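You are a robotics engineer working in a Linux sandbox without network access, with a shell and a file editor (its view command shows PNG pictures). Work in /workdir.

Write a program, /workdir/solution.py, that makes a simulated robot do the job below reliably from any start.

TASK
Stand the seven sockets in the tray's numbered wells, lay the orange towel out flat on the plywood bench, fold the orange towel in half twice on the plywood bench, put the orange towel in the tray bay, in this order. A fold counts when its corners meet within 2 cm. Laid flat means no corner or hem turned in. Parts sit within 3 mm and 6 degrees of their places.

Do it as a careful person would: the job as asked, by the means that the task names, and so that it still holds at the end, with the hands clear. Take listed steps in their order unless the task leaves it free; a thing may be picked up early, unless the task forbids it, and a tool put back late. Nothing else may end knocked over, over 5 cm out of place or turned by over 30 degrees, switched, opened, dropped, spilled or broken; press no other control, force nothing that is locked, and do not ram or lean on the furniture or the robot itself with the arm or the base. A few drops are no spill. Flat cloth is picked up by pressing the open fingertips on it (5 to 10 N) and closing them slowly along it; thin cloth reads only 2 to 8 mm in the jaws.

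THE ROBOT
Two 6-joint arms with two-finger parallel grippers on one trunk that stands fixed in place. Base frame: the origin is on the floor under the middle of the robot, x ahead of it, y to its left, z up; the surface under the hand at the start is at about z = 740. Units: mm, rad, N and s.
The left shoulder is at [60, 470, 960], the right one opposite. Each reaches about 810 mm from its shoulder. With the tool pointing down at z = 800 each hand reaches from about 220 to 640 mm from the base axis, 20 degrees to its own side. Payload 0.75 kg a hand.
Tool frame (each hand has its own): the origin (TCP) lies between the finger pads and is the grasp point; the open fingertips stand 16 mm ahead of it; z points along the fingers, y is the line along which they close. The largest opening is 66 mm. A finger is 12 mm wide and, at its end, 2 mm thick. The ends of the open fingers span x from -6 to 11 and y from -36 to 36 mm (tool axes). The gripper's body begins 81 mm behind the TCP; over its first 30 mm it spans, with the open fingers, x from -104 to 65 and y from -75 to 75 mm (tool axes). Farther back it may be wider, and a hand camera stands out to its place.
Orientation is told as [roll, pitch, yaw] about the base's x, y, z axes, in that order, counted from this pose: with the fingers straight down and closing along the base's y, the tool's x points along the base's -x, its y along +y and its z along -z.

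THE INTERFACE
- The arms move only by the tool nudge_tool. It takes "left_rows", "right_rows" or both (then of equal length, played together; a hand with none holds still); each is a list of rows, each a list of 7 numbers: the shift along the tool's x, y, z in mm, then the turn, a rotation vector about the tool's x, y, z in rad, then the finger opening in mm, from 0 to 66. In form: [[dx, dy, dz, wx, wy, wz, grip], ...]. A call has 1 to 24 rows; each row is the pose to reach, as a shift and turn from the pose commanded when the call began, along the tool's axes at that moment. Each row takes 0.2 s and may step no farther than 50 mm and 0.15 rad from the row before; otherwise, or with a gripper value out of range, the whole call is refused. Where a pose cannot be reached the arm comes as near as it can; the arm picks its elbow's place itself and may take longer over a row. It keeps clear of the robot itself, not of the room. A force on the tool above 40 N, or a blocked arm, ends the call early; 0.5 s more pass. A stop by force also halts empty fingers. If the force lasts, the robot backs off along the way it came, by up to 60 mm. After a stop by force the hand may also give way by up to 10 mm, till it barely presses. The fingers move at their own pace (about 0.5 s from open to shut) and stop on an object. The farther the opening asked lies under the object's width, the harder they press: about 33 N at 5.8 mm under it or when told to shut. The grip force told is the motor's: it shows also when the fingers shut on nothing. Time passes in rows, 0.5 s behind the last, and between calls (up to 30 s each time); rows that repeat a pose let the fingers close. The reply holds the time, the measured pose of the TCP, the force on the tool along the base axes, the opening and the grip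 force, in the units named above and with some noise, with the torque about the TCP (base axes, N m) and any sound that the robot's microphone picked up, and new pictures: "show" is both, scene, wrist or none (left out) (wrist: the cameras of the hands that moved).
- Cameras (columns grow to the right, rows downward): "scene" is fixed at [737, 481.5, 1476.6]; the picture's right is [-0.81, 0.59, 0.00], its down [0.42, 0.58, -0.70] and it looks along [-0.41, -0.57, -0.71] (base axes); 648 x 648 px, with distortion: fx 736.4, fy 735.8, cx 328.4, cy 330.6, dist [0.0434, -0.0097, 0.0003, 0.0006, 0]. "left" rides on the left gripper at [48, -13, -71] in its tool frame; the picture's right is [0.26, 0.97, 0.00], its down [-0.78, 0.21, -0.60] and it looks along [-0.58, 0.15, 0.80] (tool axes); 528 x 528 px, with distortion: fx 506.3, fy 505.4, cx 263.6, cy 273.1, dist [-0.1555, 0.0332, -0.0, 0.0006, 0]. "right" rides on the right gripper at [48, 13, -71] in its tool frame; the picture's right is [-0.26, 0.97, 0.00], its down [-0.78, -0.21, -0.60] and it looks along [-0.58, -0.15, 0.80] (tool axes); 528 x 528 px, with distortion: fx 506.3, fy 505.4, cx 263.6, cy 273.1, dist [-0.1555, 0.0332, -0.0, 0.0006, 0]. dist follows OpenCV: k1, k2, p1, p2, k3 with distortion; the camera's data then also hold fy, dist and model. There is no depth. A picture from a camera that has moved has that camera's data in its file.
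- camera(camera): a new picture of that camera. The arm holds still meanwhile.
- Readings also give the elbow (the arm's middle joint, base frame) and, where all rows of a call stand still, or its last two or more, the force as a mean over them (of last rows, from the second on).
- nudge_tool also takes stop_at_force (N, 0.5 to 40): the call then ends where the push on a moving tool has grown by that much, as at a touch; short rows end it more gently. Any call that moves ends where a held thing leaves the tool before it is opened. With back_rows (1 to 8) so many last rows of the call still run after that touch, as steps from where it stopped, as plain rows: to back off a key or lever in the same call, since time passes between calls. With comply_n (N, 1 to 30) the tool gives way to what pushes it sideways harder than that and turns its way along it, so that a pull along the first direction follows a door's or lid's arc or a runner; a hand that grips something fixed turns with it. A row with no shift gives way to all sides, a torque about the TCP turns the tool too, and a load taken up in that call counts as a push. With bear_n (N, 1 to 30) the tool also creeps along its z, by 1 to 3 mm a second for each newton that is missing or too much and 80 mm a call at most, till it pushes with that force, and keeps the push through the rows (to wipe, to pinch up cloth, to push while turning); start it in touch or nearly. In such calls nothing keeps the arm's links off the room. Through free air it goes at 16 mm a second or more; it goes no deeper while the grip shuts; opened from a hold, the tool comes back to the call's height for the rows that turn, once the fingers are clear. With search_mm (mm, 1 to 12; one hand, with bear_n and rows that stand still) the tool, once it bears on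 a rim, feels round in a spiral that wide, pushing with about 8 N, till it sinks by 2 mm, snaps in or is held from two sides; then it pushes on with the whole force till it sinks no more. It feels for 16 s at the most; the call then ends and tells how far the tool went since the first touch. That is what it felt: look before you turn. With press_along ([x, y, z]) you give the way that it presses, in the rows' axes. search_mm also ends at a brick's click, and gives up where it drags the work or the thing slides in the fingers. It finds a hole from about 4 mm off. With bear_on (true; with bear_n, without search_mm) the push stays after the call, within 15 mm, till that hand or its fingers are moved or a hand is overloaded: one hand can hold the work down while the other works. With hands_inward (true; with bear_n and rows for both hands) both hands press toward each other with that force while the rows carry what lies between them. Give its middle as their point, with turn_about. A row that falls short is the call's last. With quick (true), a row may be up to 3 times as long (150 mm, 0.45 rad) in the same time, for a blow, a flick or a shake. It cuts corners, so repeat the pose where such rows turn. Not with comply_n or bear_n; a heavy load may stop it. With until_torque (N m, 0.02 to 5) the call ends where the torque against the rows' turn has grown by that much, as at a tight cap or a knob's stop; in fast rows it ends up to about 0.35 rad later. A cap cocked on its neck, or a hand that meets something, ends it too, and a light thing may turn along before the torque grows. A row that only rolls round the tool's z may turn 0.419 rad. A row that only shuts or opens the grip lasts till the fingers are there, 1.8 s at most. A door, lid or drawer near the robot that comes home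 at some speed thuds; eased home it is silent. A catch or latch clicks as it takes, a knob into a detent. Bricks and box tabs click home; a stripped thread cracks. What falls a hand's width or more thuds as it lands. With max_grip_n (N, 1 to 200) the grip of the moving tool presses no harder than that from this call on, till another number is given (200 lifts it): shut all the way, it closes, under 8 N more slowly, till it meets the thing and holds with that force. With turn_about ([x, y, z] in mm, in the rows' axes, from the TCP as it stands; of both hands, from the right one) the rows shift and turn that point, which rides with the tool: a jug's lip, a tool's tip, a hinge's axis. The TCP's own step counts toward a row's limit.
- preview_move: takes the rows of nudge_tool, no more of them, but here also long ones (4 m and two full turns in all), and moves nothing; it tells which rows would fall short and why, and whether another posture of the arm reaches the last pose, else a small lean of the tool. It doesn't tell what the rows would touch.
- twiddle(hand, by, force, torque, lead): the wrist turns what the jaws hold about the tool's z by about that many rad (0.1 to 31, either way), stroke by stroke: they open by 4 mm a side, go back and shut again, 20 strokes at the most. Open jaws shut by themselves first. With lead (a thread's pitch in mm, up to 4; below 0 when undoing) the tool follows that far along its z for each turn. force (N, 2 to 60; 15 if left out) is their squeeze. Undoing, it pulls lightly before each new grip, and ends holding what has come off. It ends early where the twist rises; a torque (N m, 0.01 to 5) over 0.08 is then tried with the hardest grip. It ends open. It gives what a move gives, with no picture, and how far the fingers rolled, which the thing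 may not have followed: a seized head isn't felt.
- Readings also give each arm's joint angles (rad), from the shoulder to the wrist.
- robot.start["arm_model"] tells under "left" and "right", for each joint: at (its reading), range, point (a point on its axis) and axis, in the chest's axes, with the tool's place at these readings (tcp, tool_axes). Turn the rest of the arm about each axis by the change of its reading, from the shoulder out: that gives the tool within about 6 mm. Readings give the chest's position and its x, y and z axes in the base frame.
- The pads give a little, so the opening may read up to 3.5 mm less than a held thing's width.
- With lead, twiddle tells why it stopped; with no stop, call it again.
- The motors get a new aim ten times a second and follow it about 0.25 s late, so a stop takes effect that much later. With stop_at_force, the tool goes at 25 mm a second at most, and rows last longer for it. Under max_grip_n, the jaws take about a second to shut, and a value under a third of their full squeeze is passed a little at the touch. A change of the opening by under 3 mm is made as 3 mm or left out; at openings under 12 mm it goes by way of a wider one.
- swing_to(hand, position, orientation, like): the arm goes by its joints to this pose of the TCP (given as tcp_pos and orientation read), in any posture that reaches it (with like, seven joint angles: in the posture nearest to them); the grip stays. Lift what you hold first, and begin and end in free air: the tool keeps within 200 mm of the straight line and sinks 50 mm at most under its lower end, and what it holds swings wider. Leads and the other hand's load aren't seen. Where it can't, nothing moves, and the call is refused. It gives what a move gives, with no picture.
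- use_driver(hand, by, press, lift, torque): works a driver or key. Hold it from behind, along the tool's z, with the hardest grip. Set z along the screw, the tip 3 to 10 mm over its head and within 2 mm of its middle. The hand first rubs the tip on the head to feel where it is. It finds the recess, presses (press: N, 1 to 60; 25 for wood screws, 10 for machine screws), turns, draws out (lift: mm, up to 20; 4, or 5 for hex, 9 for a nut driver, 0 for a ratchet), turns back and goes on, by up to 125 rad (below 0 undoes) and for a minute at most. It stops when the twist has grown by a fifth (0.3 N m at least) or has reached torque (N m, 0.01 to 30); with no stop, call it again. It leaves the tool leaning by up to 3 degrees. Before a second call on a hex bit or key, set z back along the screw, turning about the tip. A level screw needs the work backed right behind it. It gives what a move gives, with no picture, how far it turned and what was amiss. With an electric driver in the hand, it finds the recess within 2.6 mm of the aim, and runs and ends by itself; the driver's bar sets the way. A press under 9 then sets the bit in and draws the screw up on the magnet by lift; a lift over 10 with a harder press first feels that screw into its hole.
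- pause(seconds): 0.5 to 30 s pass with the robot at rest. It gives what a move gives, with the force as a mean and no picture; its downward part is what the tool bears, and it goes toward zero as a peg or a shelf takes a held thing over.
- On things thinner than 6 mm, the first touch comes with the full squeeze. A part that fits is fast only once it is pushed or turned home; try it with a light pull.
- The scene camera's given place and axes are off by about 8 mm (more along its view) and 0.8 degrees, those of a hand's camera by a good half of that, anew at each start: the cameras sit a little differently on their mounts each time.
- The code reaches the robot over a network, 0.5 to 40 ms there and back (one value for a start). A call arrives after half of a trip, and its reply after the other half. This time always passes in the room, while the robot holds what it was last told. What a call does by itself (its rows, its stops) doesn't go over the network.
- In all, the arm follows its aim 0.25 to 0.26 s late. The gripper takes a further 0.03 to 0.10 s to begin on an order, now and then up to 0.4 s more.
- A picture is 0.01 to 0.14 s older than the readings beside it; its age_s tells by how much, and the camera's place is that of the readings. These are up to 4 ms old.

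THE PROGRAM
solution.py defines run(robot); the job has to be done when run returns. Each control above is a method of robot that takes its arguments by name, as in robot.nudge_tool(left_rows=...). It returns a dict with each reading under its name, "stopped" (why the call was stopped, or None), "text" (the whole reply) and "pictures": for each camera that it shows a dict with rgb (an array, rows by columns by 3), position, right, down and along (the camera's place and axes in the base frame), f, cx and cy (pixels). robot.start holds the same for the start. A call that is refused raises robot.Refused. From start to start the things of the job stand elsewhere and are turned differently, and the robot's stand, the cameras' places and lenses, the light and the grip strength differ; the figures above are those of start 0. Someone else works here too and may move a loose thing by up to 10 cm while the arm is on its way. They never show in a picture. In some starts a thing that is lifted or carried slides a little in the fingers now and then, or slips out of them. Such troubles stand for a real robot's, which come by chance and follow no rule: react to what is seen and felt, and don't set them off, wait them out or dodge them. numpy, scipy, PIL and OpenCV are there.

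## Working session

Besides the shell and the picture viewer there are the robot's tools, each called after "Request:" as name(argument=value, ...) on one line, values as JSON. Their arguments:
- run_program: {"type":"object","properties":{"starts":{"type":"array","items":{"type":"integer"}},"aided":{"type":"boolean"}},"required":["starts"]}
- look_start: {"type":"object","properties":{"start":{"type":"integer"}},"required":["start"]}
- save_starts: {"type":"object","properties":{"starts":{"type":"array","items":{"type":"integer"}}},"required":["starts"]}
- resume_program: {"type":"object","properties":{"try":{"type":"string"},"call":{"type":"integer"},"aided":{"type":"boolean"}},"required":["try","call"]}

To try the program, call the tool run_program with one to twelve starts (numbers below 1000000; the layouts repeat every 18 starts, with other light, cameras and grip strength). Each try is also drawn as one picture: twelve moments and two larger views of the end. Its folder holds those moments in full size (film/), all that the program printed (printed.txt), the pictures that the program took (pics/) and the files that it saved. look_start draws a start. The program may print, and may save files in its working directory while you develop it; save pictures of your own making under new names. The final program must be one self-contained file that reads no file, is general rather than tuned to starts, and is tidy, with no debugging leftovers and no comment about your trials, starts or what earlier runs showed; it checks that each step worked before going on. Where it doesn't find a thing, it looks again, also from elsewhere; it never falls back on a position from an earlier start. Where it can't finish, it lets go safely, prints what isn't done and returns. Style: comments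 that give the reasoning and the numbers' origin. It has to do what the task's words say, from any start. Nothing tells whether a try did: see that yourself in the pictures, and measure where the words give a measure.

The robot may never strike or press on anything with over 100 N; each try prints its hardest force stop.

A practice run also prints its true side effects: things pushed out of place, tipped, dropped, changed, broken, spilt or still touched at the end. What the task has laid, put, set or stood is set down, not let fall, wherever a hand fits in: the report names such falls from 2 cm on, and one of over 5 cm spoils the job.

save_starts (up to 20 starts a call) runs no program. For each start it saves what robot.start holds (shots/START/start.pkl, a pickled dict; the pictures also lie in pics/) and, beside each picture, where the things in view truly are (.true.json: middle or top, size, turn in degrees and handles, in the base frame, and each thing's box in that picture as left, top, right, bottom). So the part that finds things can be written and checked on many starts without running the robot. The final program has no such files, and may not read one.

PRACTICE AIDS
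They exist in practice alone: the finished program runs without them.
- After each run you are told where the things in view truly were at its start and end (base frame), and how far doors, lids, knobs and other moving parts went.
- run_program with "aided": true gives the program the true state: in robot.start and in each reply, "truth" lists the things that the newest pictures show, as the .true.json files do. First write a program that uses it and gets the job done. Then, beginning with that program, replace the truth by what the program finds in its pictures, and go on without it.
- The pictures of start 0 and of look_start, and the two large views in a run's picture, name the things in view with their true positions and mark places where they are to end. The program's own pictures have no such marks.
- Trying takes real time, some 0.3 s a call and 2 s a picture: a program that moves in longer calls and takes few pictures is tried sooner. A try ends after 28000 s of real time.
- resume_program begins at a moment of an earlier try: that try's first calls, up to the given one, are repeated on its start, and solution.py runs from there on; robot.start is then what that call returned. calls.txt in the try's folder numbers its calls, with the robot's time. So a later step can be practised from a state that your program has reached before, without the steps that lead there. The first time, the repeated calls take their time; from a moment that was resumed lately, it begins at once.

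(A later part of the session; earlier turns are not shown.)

```bash
cd /workdir; cat src/e_sockets.py
```

```text
# ======================================================================================
# Sockets
# ======================================================================================

# Outer diameter and height of each size, measured in pictures; a well is 1.8 mm wider.
DIAMETER = dict(zip(SIZES, (16.2, 18.8, 21.7, 24.7, 27.5, 31.1, 34.5)))
HEIGHT = dict(zip(SIZES, (37.0, 38.0, 39.0, 40.0, 42.0, 43.0, 45.0)))
DRIVE = {size: 9.5 if size < 17 else 12.7 for size in SIZES}
CHAMFER, WELL_DEPTH = 1.0, 14.2
# Fingertips over the socket's foot. A deep grasp keeps the socket from pivoting on the pads,
# and still brings it to within 4 mm of the well's floor.
GRASP_HEIGHT = 12.0
TRAVEL = BENCH + 70.0       # clears seated sockets (53 mm over the bench) and the heap of cloth
SURE = 0.52                 # edge agreement: sockets reach 0.6 to 0.8, clutter 0.4
FAIR = 0.44                 # the flanks of a fallen socket mirror the bench, so it reaches less


class Socket:
    """A socket's size and pose: the middle of its foot, and axes whose z points to its mouth."""

    def __init__(self, size, foot, axes=np.eye(3), score=0.0):
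        self.size, self.foot, self.axes, self.score = size, np.array(foot, float), axes, score
        self.radius, self.height = DIAMETER[size] / 2, HEIGHT[size]

    @classmethod
    def lying(cls, size, ground, towards):
        """A socket on its side over a point of the ground, with its mouth towards a bearing."""
        axes = turn(towards * UP) @ turn(np.pi / 2 * Y_AXIS)
        return cls(size, ground + DIAMETER[size] / 2 * UP - HEIGHT[size] / 2 * axes[:, 2], axes)

    @property
    def top(self):
        return self.foot + self.height * self.axes[:, 2]

    @property
    def middle(self):
        return (self.foot + self.top) / 2

    @property
    def fallen(self):
        return self.tilt > 0.8

    @property
    def tilt(self):
        return float(np.arccos(np.clip(self.axes[2, 2], -1, 1)))

    def body(self):
        """Points round the foot and the mouth."""
        ring = self.radius * np.array([heading(angle) for angle in np.arange(12) * np.pi / 6]) @ self.axes.T
        return np.vstack([self.foot + ring, self.top + ring])

    def distance(self, points):
        """How far points lie outside the socket."""
        local = (points - self.foot) @ self.axes
        return np.maximum(np.linalg.norm(local[..., :2], axis=-1) - self.radius,
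                          np.abs(local[..., 2] - self.height / 2) - self.height / 2)

    def grasp(self, yaw, lean):
        """The tool's pose, with yaw and lean in the socket's own axes, that centres it on the pads."""
        axes = tool_axes(yaw, lean)
        ahead = np.clip(11 * np.tan(lean) - 1.5, 7 - self.radius, self.radius - 7)
        tip = (GRASP_HEIGHT + 7 * np.sin(abs(lean))) * UP + ahead * heading(yaw)
        return self.foot + self.axes @ (tip - TIP * axes[:, 2]), self.axes @ axes

    def carried(self, old, new):
        """This socket after the hand that holds it has gone from one pose to another."""
        spin = new[1] @ old[1].T
        return Socket(self.size, new[0] + spin @ (self.foot - old[0]), spin @ self.axes, self.score)

    def outline(self, eye):
        """The edges that show from eye, about the middle of the mouth: points and directions."""
        r, h, c = self.radius, self.height, CHAMFER
        sight = self.axes.T @ (eye - self.top)
        angle = np.arange(36) * np.pi / 18
        out, along = np.c_[np.cos(angle), np.sin(angle), 0 * angle], np.c_[-np.sin(angle), np.cos(angle), 0 * angle]
        near = out @ sight > r
        edges = [(r * out - c * UP, along, (out + UP) @ sight > r), (r * out - h * UP, along, near | (sight[2] < -h))]
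        if not -h < sight[2] < 0:       # an end shows: the mouth's hexagon, or the square drive in the foot
            z, flats, width = (0, 6, self.size) if sight[2] > 0 else (-h, 4, DRIVE[self.size])
            flat, slide = np.divmod((np.arange(36) + 0.5) * flats / 36, 1)
            side = np.c_[-np.sin(flat * 2 * np.pi / flats), np.cos(flat * 2 * np.pi / flats), 0 * flat]
            hole = width / 2 * (np.cross(side, UP) + 6 / flats * (slide[:, None] - 0.5) * side)
            edges += [((r - c) * out + z * UP, along, ...), (hole + z * UP, side, ...)]
        if norm(sight[:2]) > 1.5 * r:
            for graze in np.array([-1, 1]) * np.arccos(r / norm(sight[:2])):
                line = r * heading(bearing(sight) + graze) - np.linspace(0.15, 0.95, 9)[:, None] * h * UP
                edges.append((line, np.tile(UP, (9, 1)), ...))
        return tuple(np.vstack([edge[k][edge[2]] for edge in edges]) @ self.axes.T for k in (0, 1))

    def gleams(self, view):
        """True if the rim round the mouth shows as bright grey steel, unlike wood or an empty well.

        Against the picture's median, steel has under 0.5 of the warmth and over 0.75 of the blue;
        an empty well, whose edges fit nearly as well, has over 0.8 and under 0.5.
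        """
        ring = np.array([[heading(k * np.pi / 12) for k in range(24)]]) @ self.axes.T
        rim, seen = view.resample(self.top + (self.radius - CHAMFER + 0.55 * self.size) / 2 * ring)
        if seen.sum() < 6:
            return False
        (red, _, blue), (usual_red, _, usual_blue) = (np.median(rgb + 8.0, 0) for rgb in (rim[seen], view.rgb[view.free][::50]))
        return np.log(red / blue) < 0.65 * np.log(usual_red / usual_blue) and blue > 0.6 * usual_blue

    def fitted(self, view, shifts, turns=(), blurs=(0.8, 0.55, 0.4, 0.28, 0.25, 0.25), count=300):
        """The pose nearby whose edges run best along those in the picture.

        shifts and turns list the ways in which the pose is unsure, each as long as the doubt.
        Polished steel mirrors its surroundings, so only the edges' direction counts, not their
        sign. The search draws poses at random and closes in on the best (cross-entropy method),
        in a picture blurred by fewer millimetres in each round.
        """
        random = np.random.default_rng(0)
        ways = np.array([[*shift, 0, 0, 0] for shift in shifts] + [[0, 0, 0, *spin] for spin in turns])
        mean, spread, socket = np.zeros(len(ways) + 1), np.diag([1.0] * len(ways) + [0.6]), self
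        for blur in blurs:
            points, along = socket.outline(view.pos)
            draws = random.normal(size=(count, len(mean))) @ spread.T
            draws[0] = 0
            steps = draws[:, :-1] @ ways + np.outer(draws[:, -1], np.r_[0, 0, 0, socket.axes[:, 2]])
            spins = Rotation.from_rotvec(steps[:, 3:]).as_matrix()
            # Only the hole shows a turn about the axis; the silhouette must not turn with it.
            tilts = Rotation.from_rotvec(draws[:, :-1] @ ways[:, 3:]).as_matrix()
            inner = (np.linalg.norm(np.cross(points, socket.axes[:, 2]), axis=1) < self.radius - CHAMFER - 0.01)[None, :, None]
            moved, ahead = (np.where(inner, p @ spins.swapaxes(1, 2), p @ tilts.swapaxes(1, 2))
                            + socket.top + steps[:, None, :3] for p in (points, points + 0.3 * along))
            pixels = blur * view.focal[0] / norm(self.top - view.pos)
            scores = view.agreement(moved, ahead, 2 ** (np.clip(round(2 * np.log2(pixels)), -1, 6) / 2))
            order = np.argsort(0.002 * ((mean + draws)[:, :-1] ** 2).sum(1) - scores)[:count // 10]
            weights = np.linspace(1, 0.1, len(order)) ** 2
            best = np.average(draws[order], 0, weights)
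            spread = np.linalg.cholesky(1.2 * np.cov(draws[order].T, aweights=weights) + 0.04 * spread @ spread.T)
            mean, step = mean + best, np.average(steps[order], 0, weights)
            axes = turn(step[3:]) @ socket.axes
            socket = Socket(self.size, socket.top + step[:3] - self.height * axes[:, 2], axes, scores[order[0]])
        return socket


def spot_standing(view, tray, near, reach, sizes):
    """The upright sockets of these sizes round a point; on the tray only if that point is.

    Rings of each size are tried all over the picture, rectified at the height of the mouths;
    the best places are then fitted with the whole outline of the sizes that come into question.
    """
    grid, level = Grid(near[:2] - reach, near[:2] + reach, 0.8), tray.ground(near) + HEIGHT[17]
    flat = view.rectified(grid, level)
    edges = flat.edges(1.2) * flat.free
    offset = (np.indices((53, 53)).T - 26) @ [1, 1j] * grid.step
    scores = []
    for size in SIZES:
        rings = sum(np.exp(-((np.abs(offset) - radius) / 0.9) ** 2) for radius in (DIAMETER[size] / 2 - 0.3, 0.53 * size))
        kernel = rings * np.exp(2j * np.angle(offset)) / rings.sum()
        scores.append(sum(cv2.filter2D(part(edges).astype(np.float32), -1, part(kernel)) for part in (np.real, np.imag)))
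    found = []
    for index in peaks(np.max(scores, 0) * ((tray.distance(grid.points(level)) > 4) | (tray.distance(near) < 0)), 10, 0.25)[:10]:
        pixel, likely = view.project(at(grid.place(index), level)), SIZES[np.argmax([score[index] for score in scores])]
        guesses = [Socket(size, at(view.hit(pixel, z + HEIGHT[size]), z))
                   for size in sizes if size >= likely - 3 for z in BENCH + np.array([0, TRAY_FLOOR, TRAY_ROW_TOP])]
        fits = [guess.fitted(view, np.diag([1, 1, 0.5]), count=200) for guess in guesses if tray.ground(guess.foot) == guess.foot[2]]
        found += sorted((fit for fit in fits if fit.score > SURE and fit.gleams(view)), key=lambda fit: -fit.score)[:1]
    return found


def fit_lying(view, tray, size, middle, towards):
    """A socket lying about along a bearing, fitted with its mouth at the one end and at the other."""
    guesses = (Socket.lying(size, at(middle, tray.ground(middle)), towards + k * np.pi) for k in (0, 1))
    return [guess.fitted(view, np.diag([2.5, 2.5, 0.5]), [0.08 * UP], (1.2, 0.8, 0.55, 0.4, 0.28, 0.25), 200) for guess in guesses]


def spot_lying(view, tray, near, reach, sizes):
    """The fallen sockets of these sizes round a point: patches of grey steel on the warm wood."""
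    grid = Grid(near[:2] - reach, near[:2] + reach, 1.0)
    points, (red, _, blue) = grid.points(BENCH + 14), cv2.split(cv2.GaussianBlur(view.rgb.astype(np.float32), (0, 0), 1.0) + 8)
    warmth, seen = view.resample(points, np.log(red / blue))
    seen &= tray.local(points)[..., 0] > -255
    labels, count = ndimage.label(ndimage.binary_opening(seen & (warmth < 0.55 * np.median(warmth[seen])), iterations=3))
    found = []
    for label in range(1, count + 1):
        patch = points[labels == label]
        middle, sides, angle = cv2.minAreaRect(patch[:, :2].astype(np.float32))
        likely = sorted((size for size in sizes if 0.5 < len(patch) / (DIAMETER[size] * HEIGHT[size]) < 1.6),
                        key=lambda size: abs(DIAMETER[size] - min(sides)))
        fits = [fit for size in likely[:3] for k in (0, 1) if 28 < sides[k] < 62
                for fit in fit_lying(view, tray, size, at(middle, BENCH), np.radians(angle + 90 * k))]
        dbg("   patch", np.round(middle), np.round(sides), [(f.size, round(float(f.score), 2)) for f in fits]) if fits else None  #DBG
        found += sorted((fit for fit in fits if fit.score > FAIR), key=lambda fit: -fit.score)[:1]
    return found


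class SocketWork(Cell):
    """Finds the sockets and stands each in its well."""

    def __init__(self, robot):
        super().__init__(robot)
        self.loose = []         # sockets known to be outside their wells
        self.seated = set()     # sizes seen standing in their wells
        self.cloth = []         # points of the bench seen covered by the towel
        self.mirages = []       # places that turned out to hold no socket that can be taken

    def in_well(self, size):
        return Socket(size, self.tray.well(size) - WELL_DEPTH * UP)

    def obstacles(self, without=None):
        return [s for s in self.loose if s is not without] + [self.in_well(size) for size in self.seated]

    def unseated(self):
        return sorted(set(SIZES) - self.seated)

    # ---- finding ----

    def remember(self, sockets):
        """Note sightings; of two at one place, the surer stands. A size may be one off until seen close."""
        for socket in sockets:
            refuted = sum(norm(socket.middle - place) < 10 for place in self.mirages)
            rivals = [s for s in self.loose if norm(s.middle - socket.middle) < 15 or (s.fallen and s.size == socket.size)]
            if (refuted < 1 + 2 * (socket.score > 0.62)
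                    and all(norm(self.in_well(size).middle - socket.middle) > 15 for size in self.seated)
                    and all((not socket.fallen, socket.score) > (not s.fallen, s.score) for s in rivals)):
                self.loose = [s for s in self.loose if s not in rivals] + [socket]

    def shows_seated(self, view, size):
        """True if the picture shows the socket standing on the floor of its well, 14 mm under the rim."""
        wanted = self.in_well(size)
        seen = wanted.fitted(view, np.diag([1.5, 1.5, 2]), 0.03 * np.eye(3)[:2])
        dbg("check", size, seen.score, seen.top - wanted.top, np.degrees(seen.tilt))  #DBG
        return seen.score > SURE and norm(seen.top - wanted.top) < 6 and seen.gleams(view)

    def review_wells(self):
        """Look along the row: find the tray anew, and see which sockets stand in their wells."""
        known, self.seated = self.seated, set()
        for y in (-60, 60, -120, 120):
            arm = self.look_down(self.tray.place(WELL_X, y, 40), 300)
            if arm:
                view = self.look(arm)
                fitted, _, agree = snap_to_tray(view, self.tray, 120, known)
                moved = tray_as_seen(self.tray, view, fitted, self.tray.well(17))
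                dbg("review", agree, moved.well(17) - self.tray.well(17))  #DBG
                if agree > 60 and norm(moved.well(17) - self.tray.well(17)) > 6:
                    self.tray = moved
                self.seated |= {size for size in self.unseated() if self.shows_seated(view, size)}
            if y > 0 and self.seated >= known:
                return

    def survey(self, first=None):
        """Look down on the bench, place after place, until all loose sockets are found."""
        strip = [self.tray.place(-170, y, 30) for y in (130, -30, -190, -350)]
        wider = [self.tray.place(x, y, 30) for x, y in ((-190, 270), (-200, 50), (-200, -110), (-20, 70), (-20, -70), (-60, -260),
                                                        (-150, -480), (-30, 230), (80, -260), (60, -450))]
        self.loose, self.cloth, views = [], [], []
        for target in ([] if first is None else [at(first, BENCH + 30)]) + strip + wider:
            arm = self.look_down(target, 330)
            if arm:
                views.append((self.look(arm), target))
                view = views[-1][0]
                self.remember(spot_standing(view, self.tray, target, 190, self.unseated()))
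                places = Grid(target - 190, target + 190, 6).points(BENCH + 10)
< truncated lines 255-257 >
...e others are known.
            for view, place in views if len(views) >= len(strip) or len(self.obstacles()) == len(SIZES) - 1 else ():
                for socket in self.obstacles():
                    view.hide(socket.body(), 3)
                self.remember(spot_lying(view, self.tray, place, 190, set(SIZES) - {s.size for s in self.obstacles()}))
            dbg("survey", target, [(s.size, s.foot[:2].round(1), round(s.score, 2), int(s.fallen)) for s in self.loose])  #DBG
            if len(self.obstacles()) >= len(SIZES):
                return

    def find_mouth(self, socket):
        """A fallen socket as seen from beyond its ends, or None if it is no longer there."""
        line, lead, fits = bearing(socket.axes[:, 2]), 0.0, []
        for towards in sorted((line, line + np.pi), key=lambda angle: -np.cos(angle)):
            arm = self.look_down(socket.middle, 260, unit(heading(towards) - UP))
            if arm and abs(lead) < 0.06:
                view = self.look(arm)
                seen = fit_lying(view, self.tray, socket.size, socket.middle, line)
                dbg("mouth", socket.size, [round(float(f.score), 2) for f in seen], unit(view.pos - socket.middle) @ heading(line))  #DBG
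                if max(fit.score for fit in seen) > FAIR:
                    lead, fits = lead + seen[0].score - seen[1].score, seen
            if abs(lead) > 0.06:
                break
        return fits[int(lead < 0)] if fits else None

    def close_look(self, arm, socket):
        """The socket as seen from just behind the grasp, or None if it is no longer there."""
        view = self.look(arm)
        if socket.fallen:
            seen = [socket.fitted(view, np.diag([2, 2, 0.5]), [0.04 * UP], (1.2, 0.8, 0.55, 0.4, 0.28))]
        else:
            seen = spot_standing(view, self.tray, socket.foot, 45, self.unseated())
        return max((s for s in seen if norm(s.foot - socket.foot) < 12 and s.score > FAIR), key=lambda s: s.score, default=None)

    # ---- planning ----

    def best_grasp(self, arm, socket, lean, spare, others):
        """Cost and pose of the roomiest grasp with this lean; a fallen socket leaves one yaw only."""
        best = (np.inf, None)
        for yaw in [bearing(socket.axes.T @ UP * -lean)] if socket.fallen else np.arange(48) * np.pi / 24:
            pos, axes = socket.grasp(yaw, lean)
            if arm.reaches(pos, axes) and arm.reaches(pos + 70 * UP, axes, 10):
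                cost = 0.5 * abs(arm.angles(pos, axes)[5])
                if cost < best[0]:
                    room = self.clearance((pos, axes), 2 * socket.radius + spare, others, self.cloth)
                    best = min(best, (cost + 0.12 * max(8 - room, 0) ** 2, (pos, axes)), key=lambda option: option[0])
        return best

    def plan(self, socket, goal):
        """The cheapest way to make socket into goal: cost, arm, and the tool's pose at both.

        The hand's body clears the bench up to a lean of 0.85 rad, just enough to right a fallen
        socket: it is taken leaning from its mouth's side, and stood up leaning the other way.
        """
        others, best = self.obstacles(socket), (np.inf, None, None, None)
        leans = np.arange(0, 0.61, 0.1)
        if socket.fallen:
            leans = np.outer((1.57, 1.35, 1.1) if goal.fallen else (0.82,), (1, -1)).ravel()
        for lean in leans:
            for arm in self.arms:
                cost = 8 * (abs(lean) - leans[0]) ** 2
                start = self.best_grasp(arm, socket, lean, 14, others) if cost < best[0] else (np.inf, None)
                if cost + start[0] < best[0]:
                    end = self.best_grasp(arm, goal, lean, 10, others)
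                    best = min(best, (cost + start[0] + end[0], arm, start[1], end[1]), key=lambda option: option[0])
        return best

    def free_places(self, socket):
        """Places on the bench with room for the socket, those between the arms first."""
        places = [self.tray.place(x, y - self.tray.pos[1], 0) for y in sorted(range(-250, 251, 25), key=abs) for x in (-190, -215, -160)]
        return [place for place in places if self.tray.distance(place) > 40
                and all(s.distance(place + 10 * UP) > 42 for s in self.obstacles(socket))
                and np.linalg.norm(np.reshape(self.cloth, (-1, 3)) - place, axis=1).min(initial=99) > 35]

    def stopover(self, socket):
        """A pose on the free bench that the socket can be given, and from which it can go on."""
        places = self.free_places(socket)
        steps = [(Socket(socket.size, place), self.in_well(socket.size)) for place in places]
        if socket.fallen:
            steps += [(Socket.lying(socket.size, place, k * np.pi / 4), Socket(socket.size, place)) for place in places for k in range(8)]
        loose, self.loose = self.loose, [s for s in self.loose if s is not socket]
        goal = next((goal for limit in (4, 6) for goal, then in steps
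                     if self.plan(socket, goal)[0] < limit and self.plan(goal, then)[0] < limit), None)
        self.loose = loose
        return goal

    def next_step(self, socket):
        """The socket's next pose, and plan's way to it."""
        goal = self.in_well(socket.size)
        way = (np.inf, None, None, None) if socket.fallen else self.plan(socket, goal)
        stop = self.stopover(socket) if way[0] > 6 else None
        return (stop, self.plan(socket, stop)) if stop else (goal, way)

    # ---- handling ----

    def pick(self, arm, socket, pose):
        """Grasp the socket. Returns it if the fingers' gap fits its size (the pads give by about 0.6 mm)."""
        miss = self.creep(arm, pose, pose[1][:, 2], (42, 22, 8, 0), grip=2 * socket.radius + 14)
        for _ in range(2):
            if norm(miss) > 2.5:
                miss = self.creep(arm, pose, UP, (0,))
        dbg("pick miss", miss)  #DBG
        if norm(miss) < 5:
            self.set_grip(arm, 0, rows=2)
            size = min(SIZES, key=lambda size: abs(DIAMETER[size] - 0.6 - arm.gap)) if socket.fallen else socket.size
            if abs(DIAMETER[size] - 0.6 - arm.gap) < 1.4:
                return Socket(size, socket.foot, socket.axes)
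        self.let_go(arm, 2 * socket.radius + 14)
        return None

    def let_go(self, arm, opening):
        """Open the fingers and draw them back along their length."""
        self.set_grip(arm, opening, rows=2)
        pos, axes = arm.goal
        self.move(arm, (pos + axes[:, 2] * 70 / axes[2, 2], axes), step=18)

    def look_in_hand(self, arm, expected):
        """Measure how the socket sits in the fingers. Returns it, or None, and the picture."""
        view, (x, y, z) = self.look(arm), arm.pose[1].T
        bare = view.placed(view.pos, view.axes)
        bare.free = np.ones_like(view.free)
        held = expected.fitted(bare, [2 * x, 1.5 * y, 2 * z], [0.03 * x, 0.06 * y])
        if held.score < 0.6:        # it has slid or pivoted on the pads
            guesses = [Socket(held.size, arm.tip + turn(pivot * y) @ (expected.foot - arm.tip) + slide * z, turn(pivot * y) @ expected.axes)
                       for slide in (-4, 0, 5, 10, 15) for pivot in (-0.4, -0.2, 0, 0.2, 0.4)]
            held = max((guess.fitted(bare, [3 * x, 1.5 * y, 3 * z], [0.03 * x, 0.1 * y], (1.2, 0.8, 0.55, 0.4, 0.28), 200)
                        for guess in guesses), key=lambda fit: fit.score)
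        held = held.fitted(bare, [0.5 * x, 0.4 * y, 0.5 * z], [0.012 * x, 0.02 * y], (0.28, 0.25, 0.2, 0.2))
        dbg("in hand", held.score, "foot", arm.pose[1].T @ (held.foot - arm.tip), "change", arm.pose[1].T @ (held.foot - expected.foot), np.degrees(held.tilt))  #DBG
        return held if held.score > SURE else None, view

    def follow_tray(self, view, hidden):
        """Correct the tray's place by a close picture, if that shows enough of its edges."""
        for socket in hidden:
            view.hide(socket.body(), 4)
        fitted, _, agree = fit_to_tray(view, self.tray, (14, 9, 6, 4, 3), [0.002, 0.002, 0.012, 3, 3, 0.5])
        dbg("tray", agree)  #DBG
        if agree >= 14:
            self.tray = tray_as_seen(self.tray, view, fitted, self.tray.well(hidden[0].size))

    def sink(self, arm, held, axes):
        """Feel the held socket into its well with the tool turned to axes; True once it is in.

        Every move leaves the wrist about a millimetre off, which is all the play there is. So
        the foot is kept pressed on the rim by some 3 N (the arm yields 1 mm to a newton) and
        steered by the readings, in a widening spiral, until it sinks. Harder, it would pivot
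        between the pads or drag the tray.
        """
        well, (pos, now) = self.tray.well(held.size), arm.pose
        hold = now.T @ (held.foot - pos)
        enough = min(WELL_DEPTH, (axes @ (TIP * UP - hold))[2] - 5.5 * abs(axes[2, 0])) - 3
        self.creep(arm, (well + 2 * UP - axes @ hold, axes), -UP, (32, 18, 8, 3, 0))
        lag, push, last = (arm.goal[0] - arm.pose[0])[2], 3.0, -np.inf
        for step in range(18):
            pos, now = arm.pose
            miss = well - pos - now @ hold
            dbg("   sink", step, miss)  #DBG
            if miss[2] > enough:
                return True
            if miss[2] > 2:     # inside: the wall steers, and only its friction has to be overcome
                push, steer = push + 1.5 if miss[2] < last + 1 else 3.5, 0.3 * miss
            else:
                push, steer = 3.0, 0.8 * (miss + 0.16 * max(step - 5, 0) * heading(2.0 * step))
            if push > 9:
                break
            last = miss[2]
            self.play({arm: [(at(arm.goal[0] + steer, pos[2] + lag - push), arm.goal[1])]})
        return False

    def seat(self, arm, held, pose):
        """Bring the held socket over its well and stand it there. Returns it if it is still held."""
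        axes = pose[1]
        for _ in range(5):
            hold = arm.pose[1].T @ (held.foot - arm.pose[0])
            # Looking from behind the grasp shows the well's rim beside the socket's foot.
            over = self.tray.well(held.size) - axes @ hold + axes[:, 2] * (TRAVEL - 3 - BENCH - TRAY_ROW_TOP) / axes[2, 2]
            before = arm.pose
            self.move(arm, (at(arm.goal[0], max(arm.goal[0][2], over[2] + 8)), arm.goal[1]), (over + 8 * UP, axes), (over, axes), step=30)
            if arm.gap < held.radius:
                return None
            held = held.carried(before, arm.pose)
            seen, view = self.look_in_hand(arm, held)
            if seen is None:
                break
            self.follow_tray(view, [seen] + self.obstacles())
            before = arm.pose
            axes = turn(np.cross(seen.axes[:, 2], UP)) @ before[1]
            if self.sink(arm, seen, axes):
                return self.let_go(arm, 2 * held.radius + 10)
            held = seen.carried(before, arm.pose)
        return held

    def set_down(self, arm, held, goal, pose):
        """Put the held socket on the bench. False if it is lost on the way."""
        before = arm.pose
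        over = pose[0] + (TRAVEL - BENCH) * UP
        self.move(arm, (at(arm.goal[0], max(arm.goal[0][2], over[2])), arm.goal[1]), (over, pose[1]), step=30)
        if arm.gap < held.radius:
            return False
        held = self.look_in_hand(arm, held.carried(before, arm.pose))[0] or held.carried(before, arm.pose)
        axes = turn(np.cross(held.axes[:, 2], goal.axes[:, 2])) @ arm.pose[1]
        miss = self.creep(arm, (goal.foot - axes @ arm.pose[1].T @ (held.foot - arm.pose[0]), axes), -UP, (30, 12, 3, -2))
        dbg("set down", miss, arm.force)  #DBG
        self.let_go(arm, 2 * held.radius + 14)
        self.loose.append(goal)
        return True

    def put_back(self, arm, held):
        """Stand a socket that will not go into its well on the nearest free place."""
        for place in sorted(self.free_places(held), key=lambda place: norm(place - held.foot)):
            for spin in (0, 0.5, -0.5, 1, -1):
                goal = Socket(held.size, place, turn(spin * UP) @ turn(np.cross(held.axes[:, 2], UP)) @ held.axes)
                pose = (place + goal.axes @ held.axes.T @ (arm.pose[0] - held.foot), goal.axes @ held.axes.T @ arm.pose[1])
                if arm.reaches(*pose) and self.clearance(pose, 2 * held.radius + 14, self.obstacles()) > 3:
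                    return self.set_down(arm, held, goal, pose)
        raise Stuck("there is no room to put a socket down")

    def transfer(self, socket):
        """Take one socket a step nearer to its well. False if things are not as believed."""
        self.loose.remove(socket)
        seen = self.find_mouth(socket) if socket.fallen else socket
        for _ in range(3):
            goal, (_, arm, start, end) = self.next_step(seen) if seen else (None, [None] * 4)
            if arm is None:
                self.mirages.append(socket.middle)
                return False
            socket = seen
            dbg("TRANSFER", socket.size, socket.foot, socket.axes[:, 2], "to", goal.foot, goal.axes[:, 2], arm.name)  #DBG
            self.park(self.other(arm))
            self.travel(arm, (start[0] + start[1][:, 2] * 62 / start[1][2, 2], start[1]), grip=OPEN)
            seen = self.close_look(arm, socket)
            dbg("close", seen and (seen.size, seen.foot - socket.foot, seen.score))  #DBG
            if seen and seen.size == socket.size and norm(seen.foot - socket.foot) < 4:
                break
        else:
            return False
        held = self.pick(arm, seen, (start[0] + at(seen.middle - socket.middle, 0), start[1]))
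        if held is None:
            return False
        if self.tray.distance(goal.foot) > 0:
            goal = Socket.lying(held.size, at(goal.middle, BENCH), bearing(goal.axes[:, 2])) if goal.fallen else Socket(held.size, goal.foot)
            return self.set_down(arm, held, goal, end)
        held = self.seat(arm, held, end)
        if held and arm.gap > held.radius:
            self.put_back(arm, held)
        elif arm.grip > 0:
            self.set_grip(arm, OPEN)
            self.seated |= {size for size in [seen.size] if self.shows_seated(self.look(arm), size)}
        return seen.size in self.seated

    def stand_sockets(self):
        self.survey()
        for _ in range(4 * len(SIZES)):
            # The roomiest first: each one gone makes room for the rest. Fallen ones need the most.
            socket = min((s for s in self.loose if s.size not in self.seated), default=None,
                         key=lambda s: 1e3 if s.fallen else min(self.plan(s, self.in_well(s.size))[0], 1e4))
            if socket is None or not self.transfer(socket):
                self.review_wells()
                if not self.unseated():
                    return
                self.survey(socket and socket.middle)
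                if socket is None and not self.loose:
                    break
        raise Stuck(f"sockets not in their wells: {self.unseated()}")
```

```bash
cd /workdir/dev; cat lg.sh tl.sh sum.sh; grep -v "   mv" ../runs/041*/log.txt | cut -c1-260 | tail -50; cat v1.py zc.py; sed -n 305,330p ../src/f_towel.py
```

```text
#!/bin/bash
# short log: lg.sh RUN [from-call]
f=$(ls -d /workdir/runs/$1*|head -1)/log.txt
awk -v n=${2:-0} '{c=substr($1,2)+0; if (c>=n || $1 !~ /^\[/) print}' $f | grep -v "   tip\|   sink" | grep -v "   mv" | sed 's/\.0\([],]\)/\1/g; s/array//g; s/  */ /g' | cut -c1-${3:-190}
awk -v n=${2:-0} '{c=substr($1,2)+0; if (c>=n) print}' $f | grep "reach\|stopped" | sed 's/goal-p.*gap/gap/; s/; the commanded.*//' | cut -c1-150
#!/bin/bash
# compact towel log
./lg.sh $1 ${2:-0} 170 | grep "pinch\|PAIR\|STAGE\|fits 434 290\|fits 434.00 290\|stopped\|held thing\|reach\|force" | sed 's/ miss \[[^]]*\]//; s/ force \[[^]]*\]//; s/ [0-9]*s\]/]/; s/\.[0-9]*\([] ]\)/\1/g; s/pinch //; s/left/L/; s/right/R/' | awk '{printf "%s%s", $0, ($2=="STAGE")?"\n":" | "}' | cut -c1-${3:-420}; echo
#!/bin/bash
# sum.sh RUN : one block per start
for d in $(ls -d /workdir/runs/$1_*); do echo "== $(basename $d) stages: $(grep STAGE $d/log.txt | awk '{printf "%s", $5}') $(grep 'real time' $d/log.txt)"; grep "SOCKETS\|STUCK\|Error\|TOWEL END\|TOWEL fold\|TOWEL stowed" $d/log.txt | sed 's/ tips.*//; s/\.00//g; s/, /,/g' | awk '!/SOCKETS/ || !s++' | cut -c1-150; done
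[282 446s]       tip [ 540.6 -382.8] 0.93 [ 90.7   1.1 100.  100. ] c0 4
[282 446s]       tip [564.3  55.2] 0.75 [ 89.7   2.3 100.  100. ] c3 1
[282 446s]       tip [272.4  64.9] 0.64 [ 84.4   2.2 100.   44. ] c2 2
[282 446s]       tip [ 251.5 -359.2] 0.56 [81.1  2.7 44.  75. ] c1 3
[283 446s] TOWEL flat [[288, 455, 3], [-1, 435, 7], [18, 11, 3], [310, 19, 4]] open 0.98 top 750.00 tips [[77, -322, 274], [29, 112, 354]] [65.7, 66.1]
[287 453s] touch miss [0.2 0.7 0.3]
[298 469s] SCAN area 1.00 open 0.96 top 750.00 [[568.0, -392.0, 743.0], [277.0, -370.0, 747.0], [288.0, 49.0, 743.0], [585.0, 40.0, 744.0]] [292.7 419.1 297.1 432.2]
[298 469s]       tip [287.7  48.9] 0.81 [ 86.2   1.8 100.   58. ] c2 1
[298 469s]       tip [583.5  39.8] 0.70 [ 89.3   2.6 100.  100. ] c3 2
[298 469s]       tip [ 277.8 -371.2] 0.68 [82.1  2.5 58.  75. ] c1 2
[298 469s]       tip [ 570.3 -395.4] 0.47 [ 82.6   2.4  26.  100. ] c0 4
[299 469s] TOWEL slid [[318, 467, 3], [26, 447, 7], [34, 28, 3], [331, 35, 4]] open 0.96 top 750.00 tips [[76, -322, 273], [94, 94, 342]] [65.7, 66.1]
[304 480s] touch miss [-0.7 -1.9  0.5]
[305 482s] pressed [299.2  21.6 743.1] outer z 0.86 [-4.   6.8 12.3]
[306 486s] pinch left tip [314.4  15.4 743.1] lean 0.10 force [-2.3  2.2 11.4] GAP 3.40
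[310 493s] touch miss [ 0.4  0.8 -0. ]
[311 495s] pressed [ 290.3 -345.8  743.1] outer z 0.96 [2.4 1.6 0.1]
[312 504s] pinch right tip [ 304.2 -346.   743.5] lean 0.10 force [-3.8 -1.3 10.9] GAP 3.80
[313 504s] TOWEL f1 pinched [[313, 466, 3], [43, 447, 27], [69, 35, 25], [320, 30, 4]] open 0.94 top 767.00 tips [[61, 62, 3], [53, 423, 4]] [3.4, 3.8]
[324 518s] TOWEL f1 drawn [[60, 457, 8], [135, 452, 119], [142, 17, 98], [59, 24, 3]] open 0.51 top 859.00 tips [[131, 44, 79], [138, 436, 93]] [3.0, 3.4]
[327 520s] corners [[57, 25, 4], [59, 456, 4]]
[330 521s] corners [[57, 24, 4], [59, 456, 4]]
[332 522s] TOWEL f1 over [[57, 456, 7], [79, 451, 39], [89, 13, 30], [52, 24, 3]] open 0.50 top 779.00 tips [[81, 42, 10], [83, 436, 12]] [3.0, 3.4]
[335 525s] TOWEL f1 released [[55, 445, 7], [50, 442, 14], [61, 9, 13], [61, 15, 3]] open 0.51 top 762.00 tips [[65, 33, 71], [59, 442, 79]] [44.5, 44.1]
[344 549s] SCAN area 0.52 open 0.51 top 762.00 [[306.0, -368.0, 747.0], [301.0, -365.0, 754.0], [315.0, 68.0, 753.0], [315.0, 62.0, 743.0]] [  9.1 433.1  11.7 430.1]
[344 549s]       tip [315.7  67.8] 0.91 [ 89.3   1.3 100.  100. ] c2 1
[344 549s]       tip [ 448.4 -375. ] 0.71 [ 90.    2.5 100.  100. ] c0 143
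[344 549s]       tip [ 299.8 -366.2] 0.70 [92.5  2.4 58.  75. ] c1 2
[344 549s]       tip [461.4  61.2] 0.68 [ 90.5   2.7 100.  100. ] c3 146
[345 549s] TOWEL RESULT1 [[55, 445, 7], [50, 442, 14], [61, 9, 13], [61, 15, 3]] open 0.51 top 762.00 tips [[76, -321, 267], [168, 455, 356]] [65.4, 66.1]
[349 556s] touch miss [ 0.4 -0.3  0.8]
[350 558s] pressed [ 360.5 -357.4  745.8] outer z 1.78 [-1.3  0.   2.6]
[351 567s] pinch right tip [ 364.2 -343.5  744.9] lean 0.19 force [-2.8 -3.2 13. ] GAP 8.40
[352 567s] TOWEL f2 pinched [[74, 449, 13], [66, 446, 19], [60, 16, 12], [60, 19, 3]] open 0.49 top 769.00 tips [[76, -322, 267], [113, 420, 5]] [65.4, 8.4]
[352 567s] f2 goal [[61, 9, 0], [49, 443, 0], [198, 451, 0], [207, 15, 0], [113, 420, 0], [118, 35, 0]]
[356 573s] TOWEL f2 over [[80, 57, 39], [74, 50, 47], [62, 11, 11], [62, 14, 3]] open 0.25 top 797.00 tips [[75, -322, 267], [121, 36, 20]] [65.4, 8.4]
[359 581s] TOWEL f2 released [[69, 6, 22], [66, -4, 19], [59, 16, 8], [59, 19, 3]] open 0.27 top 777.00 tips [[75, -322, 268], [117, 36, 70]] [65.4, 30.0]
[361 585s] SCAN area 0.28 open 0.27 top 777.00 [[323.0, 71.0, 762.0], [320.0, 81.0, 759.0], [313.0, 61.0, 748.0], [313.0, 58.0, 743.0]] [10.9 23.9  5.8 25.1]
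[361 585s]       tip [467.4  66.9] 0.80 [ 95.2   0.8  58.  100. ] c0 144
[361 585s]       tip [ 455.6 -151.9] 0.71 [ 86.7   2.4  58.  100. ] c3 254
[361 585s]       tip [ 302.3 -144.3] 0.68 [ 89.    2.8 100.  100. ] c3 203
[361 585s]       tip [319.   84.5] 0.36 [87.   2.4 20.  44. ] c1 4
[362 585s] TOWEL RESULT2 [[69, 6, 22], [66, -4, 19], [59, 16, 8], [59, 19, 3]] open 0.27 top 777.00 tips [[75, -322, 268], [118, 148, 335]] [65.4, 65.7]
[370 601s] SCAN area 0.26 open 0.27 top 777.00 [[323.0, 71.0, 762.0], [320.0, 81.0, 759.0], [313.0, 61.0, 748.0], [313.0, 58.0, 743.0]] [10.9 23.9  5.8 25.1]
[370 601s]       tip [ 455.8 -149.9] 0.71 [ 86.4   2.5  75.  100. ] c3 252
[370 601s]       tip [ 303.1 -141.4] 0.58 [ 88.6   3.4 100.  100. ] c3 200
[370 601s]       tip [319.2  78.1] 0.20 [99.9  2.3 26.  34. ] c1 3
[370 601s]       tip [465.9  53. ] 0.04 [108.    4.1  20.  100. ] c0 144
[371 601s] TOWEL RESULT3 [[69, 6, 22], [66, -4, 19], [59, 16, 8], [59, 19, 3]] open 0.27 top 777.00 tips [[78, -323, 268], [118, 216, 354]] [65.4, 65.7]
[371 601s] real time 254.05
from lib import *
vs=views(sys.argv[1])
tags=sys.argv[2].split(',') if len(sys.argv)>2 else ['']
sel=[v for v in vs if any(v.tag.startswith(t) or str(v.call)==t or ('-' in t and int(t.split('-')[0])<=v.call<=int(t.split('-')[1])) for t in tags)]
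n=int(sys.argv[3]) if len(sys.argv)>3 else 4
w=int(sys.argv[4]) if len(sys.argv)>4 else 1584//n
ims=[label(cv2.resize(v.rgb,(w,w),interpolation=cv2.INTER_AREA),f'{v.call} {v.cam} {v.tag}') for v in sel]
while len(ims)%n: ims.append(ims[0]*0)
cv2.imwrite('/tmp/o.png',np.vstack([np.hstack(ims[i:i+n]) for i in range(0,len(ims),n)])[...,::-1])
from lib import *
# zc.py ncols width RUN:call[:corner idx]... zoom round the true corners
n=int(sys.argv[1]); W=float(sys.argv[2]); w=1584//n; ims=[]; cache={}
for a in sys.argv[3:]:
    r,k,*rest=a.split(':')
    if r not in cache: cache[r]={v.call:v for v in views(r)}
    v=cache[r][int(k)]; t=v.truth['orange towel']; C=np.array([mine(v,p) for p in t['own_corners']])
    m=C[[int(i) for i in (rest[0] if rest else '0123')]].mean(0)
    c=v.project(m); px=int(W*v.focal[0]/norm(m-v.pos))
    im=cv2.getRectSubPix(v.rgb,(px,px),tuple(map(float,c))); o=c-(px-1)/2
    im=cv2.resize(im,(w,w),interpolation=cv2.INTER_CUBIC)
    for p,col in zip(C,((0,255,0),(0,255,255),(255,255,255),(0,0,255))): dots(im,v,p[None],col,40,w/px,o)
    ims.append(label(im,f'{r[:3]} {k} {v.cam} {v.tag} d={norm(m-v.pos):.0f}'))
while len(ims)%n: ims.append(ims[0]*0)
cv2.imwrite('/tmp/o.png',np.vstack([np.hstack(ims[i:i+n]) for i in range(0,len(ims),n)])[...,::-1])

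    # ---- spreading ----

    def pair_poses(self, a, b):
        """Each hand's pinch of two tips and its yaw for laying them down; None if out of reach."""
        line, poses, yaws = bearing(b.point - a.point), {}, {}
        for arm, tip, inward in ((self.left, a, line), (self.right, b, line + np.pi)):
            # With the line between the hands along the bench's edge, the cloth leaves each hand half forward.
            turned = wrap(-np.pi / 2 - line) + wrap(inward + arm.side * np.pi / 4 - bearing(tip.inward))
            poses[arm] = self.pinch_pose(arm, tip.hold, tip.inward, self.spot(NEAR, 230 - 195 * arm.side), turned)
            if poses[arm] is None:
                return None
            yaws[arm] = lean_and_yaw(poses[arm][1])[1] + turned
        return poses, yaws

    def best_pair(self, tips):
        """The two tips that promise most, with their pinches; None if no pair is worth a try."""
        options = []
        for a in tips:
            for b in tips:
                span = norm(a.point - b.point)
                if span > SHORT + 10 and (a.point - b.point)[1] > 0.3 * span:
                    # A long hem is the aim. Only opposite corners lie farther apart; laid down
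                    # from those, the towel shows all four.
                    if span > LONG + 20:
                        options.append((0.1 + 0.02 * (a.score + b.score) + 1e-4 * span, a, b))
```

```bash
cd /workdir; cat src/c_tray.py | head -80; ls runs/041*/ runs/041*/pics | head -60
```

```text
# ======================================================================================
# The tray, and calibration on it
# ======================================================================================

# The tray, measured in pictures. Its frame lies on the bench under its middle, with x from
# the row of wells to the bay and y towards the smallest well.
SIZES = (11, 13, 15, 17, 19, 22, 24)
TRAY_HALF = np.array([135.0, 145.0])
TRAY_WALL_TOP, TRAY_ROW_TOP, TRAY_FLOOR, TRAY_WALL = 40.0, 22.2, 8.0, 8.0
TRAY_ROW_END, WELL_X, LABEL_X = -77.0, -99.0, -126.0
BAY_X, BAY_HALF = 25.0, np.array([101.5, 137.0])
WELL_Y = dict(zip(SIZES, (120.7, 89.55, 55.5, 18.5, -21.5, -64.65, -111.25)))
WELL_RADIUS = dict(zip(SIZES, (8.8, 10.1, 11.6, 13.1, 14.6, 16.3, 18.0)))


class Tray:
    """Where the tray stands."""

    def __init__(self, x, y, yaw):
        self.pos, self.yaw, self.axes = np.array([x, y, BENCH]), yaw, turn(yaw * UP)

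    def place(self, *local):
        return self.pos + self.axes @ np.array(local, float)

    def local(self, points):
        return (np.asarray(points) - self.pos) @ self.axes

    def well(self, size):
        return self.place(WELL_X, WELL_Y[size], TRAY_ROW_TOP)

    def distance(self, points):
        """How far points lie outside the tray, seen from above (below 0: inside)."""
        over = np.abs((np.asarray(points)[..., :2] - self.pos[:2]) @ self.axes[:2, :2]) - TRAY_HALF
        return np.linalg.norm(np.maximum(over, 0), axis=-1) + np.minimum(over.max(-1), 0)

    def ground(self, point):
        """The height at which a thing rests: on the bench, in the bay or a well, or on the row."""
        if self.distance(point) > 0:
            return BENCH
        sunk = self.local(point)[0] > TRAY_ROW_END or any(norm((self.well(size) - point)[:2]) < 5 for size in SIZES)
        return BENCH + (TRAY_FLOOR if sunk else TRAY_ROW_TOP)

    def corners(self):
        return np.array([self.place(x * TRAY_HALF[0], y * TRAY_HALF[1], z * (TRAY_WALL_TOP if x > 0 else TRAY_ROW_TOP))
                         for x in (-1, 1) for y in (-1, 1) for z in (0, 1)]
                        + [self.place(TRAY_ROW_END, y * TRAY_HALF[1], TRAY_WALL_TOP) for y in (-1, 1)])

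    def rims(self, sizes, count=24):
        outline = Outline()
        for size in sizes:
            outline.circle(self.well(size), WELL_RADIUS[size], count)
        return outline

    def silhouette(self, eye):
        """The tray's edges against the bench: a side's foot if the side shows, else its top."""
        (x, y), eye, outline = TRAY_HALF, self.local(eye), Outline()
        sides = [((-x, -y), (-x, y), (1, 0), TRAY_ROW_TOP, 30), ((x, -y), (x, y), (-1, 0), TRAY_WALL_TOP, 30)]
        for s in (-1, 1):
            sides += [((-x, s * y), (TRAY_ROW_END - 10, s * y), (0, -s), TRAY_ROW_TOP, 6),
                      ((TRAY_ROW_END, s * y), (x, s * y), (0, -s), TRAY_WALL_TOP, 22)]
        for a, b, inward, top, count in sides:
            z = 0.0 if (eye[:2] - a) @ inward < 0 else top
            outline.line(self.place(*a, z), self.place(*b, z), self.axes @ at(inward, 0), count, 0.04)
        return outline


def match_row(view, near, reach, yaws, scales=(1.0,), filled=()):
    """Search a rectified picture for the dark wells and the white numbers beside them.

    Returns the three best matches, each as its score, the tray and the scale it appears at:
    the row also resembles itself when shifted by one well.
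    """
    grid = Grid(near[:2] - reach - 162, near[:2] + reach + 162, 1.5)
    grey, seen = view.resample(grid.points(BENCH + TRAY_ROW_TOP), np.log(view.grey() + 0.15))
    seen = seen.astype(np.float32)
    grey = seen * (grey - cv2.GaussianBlur(grey * seen, (0, 0), 9) / (cv2.GaussianBlur(seen, (0, 0), 9) + 1e-3))
    grey = np.clip(grey, -0.6, 0.6)
    half = int(160 / grid.step)
    trials, scores = [(yaw, scale) for yaw in yaws for scale in scales], []
    for yaw, scale in trials:
runs/041_start1/:
calls.txt
film
film.png
log.txt
pics
printed.txt
scans.pkl
solution.py
views.pkl

runs/041_start1/pics:
316_right.json
316_right.png
319_left.json
319_left.png
322_right.json
322_right.png
325_right.json
325_right.png
326_scene.json
326_scene.png
335_right.json
335_right.png
337_right.json
337_right.png
339_right.json
339_right.png
341_right.json
341_right.png
342_scene.json
342_scene.png
357_scene.json
357_scene.png
358_left.json
358_left.png
359_right.json
359_right.png
368_scene.json
368_scene.png
370_left.json
370_left.png
371_right.json
371_right.png
373_left.json
373_left.png
374_right.json
374_right.png
376_scene.json
376_scene.png
379_scene.json
379_scene.png
382_right.json
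382_right.png
385_left.json
385_left.png
388_right.json
388_right.png
389_scene.json
389_scene.png
```

```bash
cd /workdir/dev; python3 v1.py 041 313-371 5 && echo ok
```

```text
ok
```

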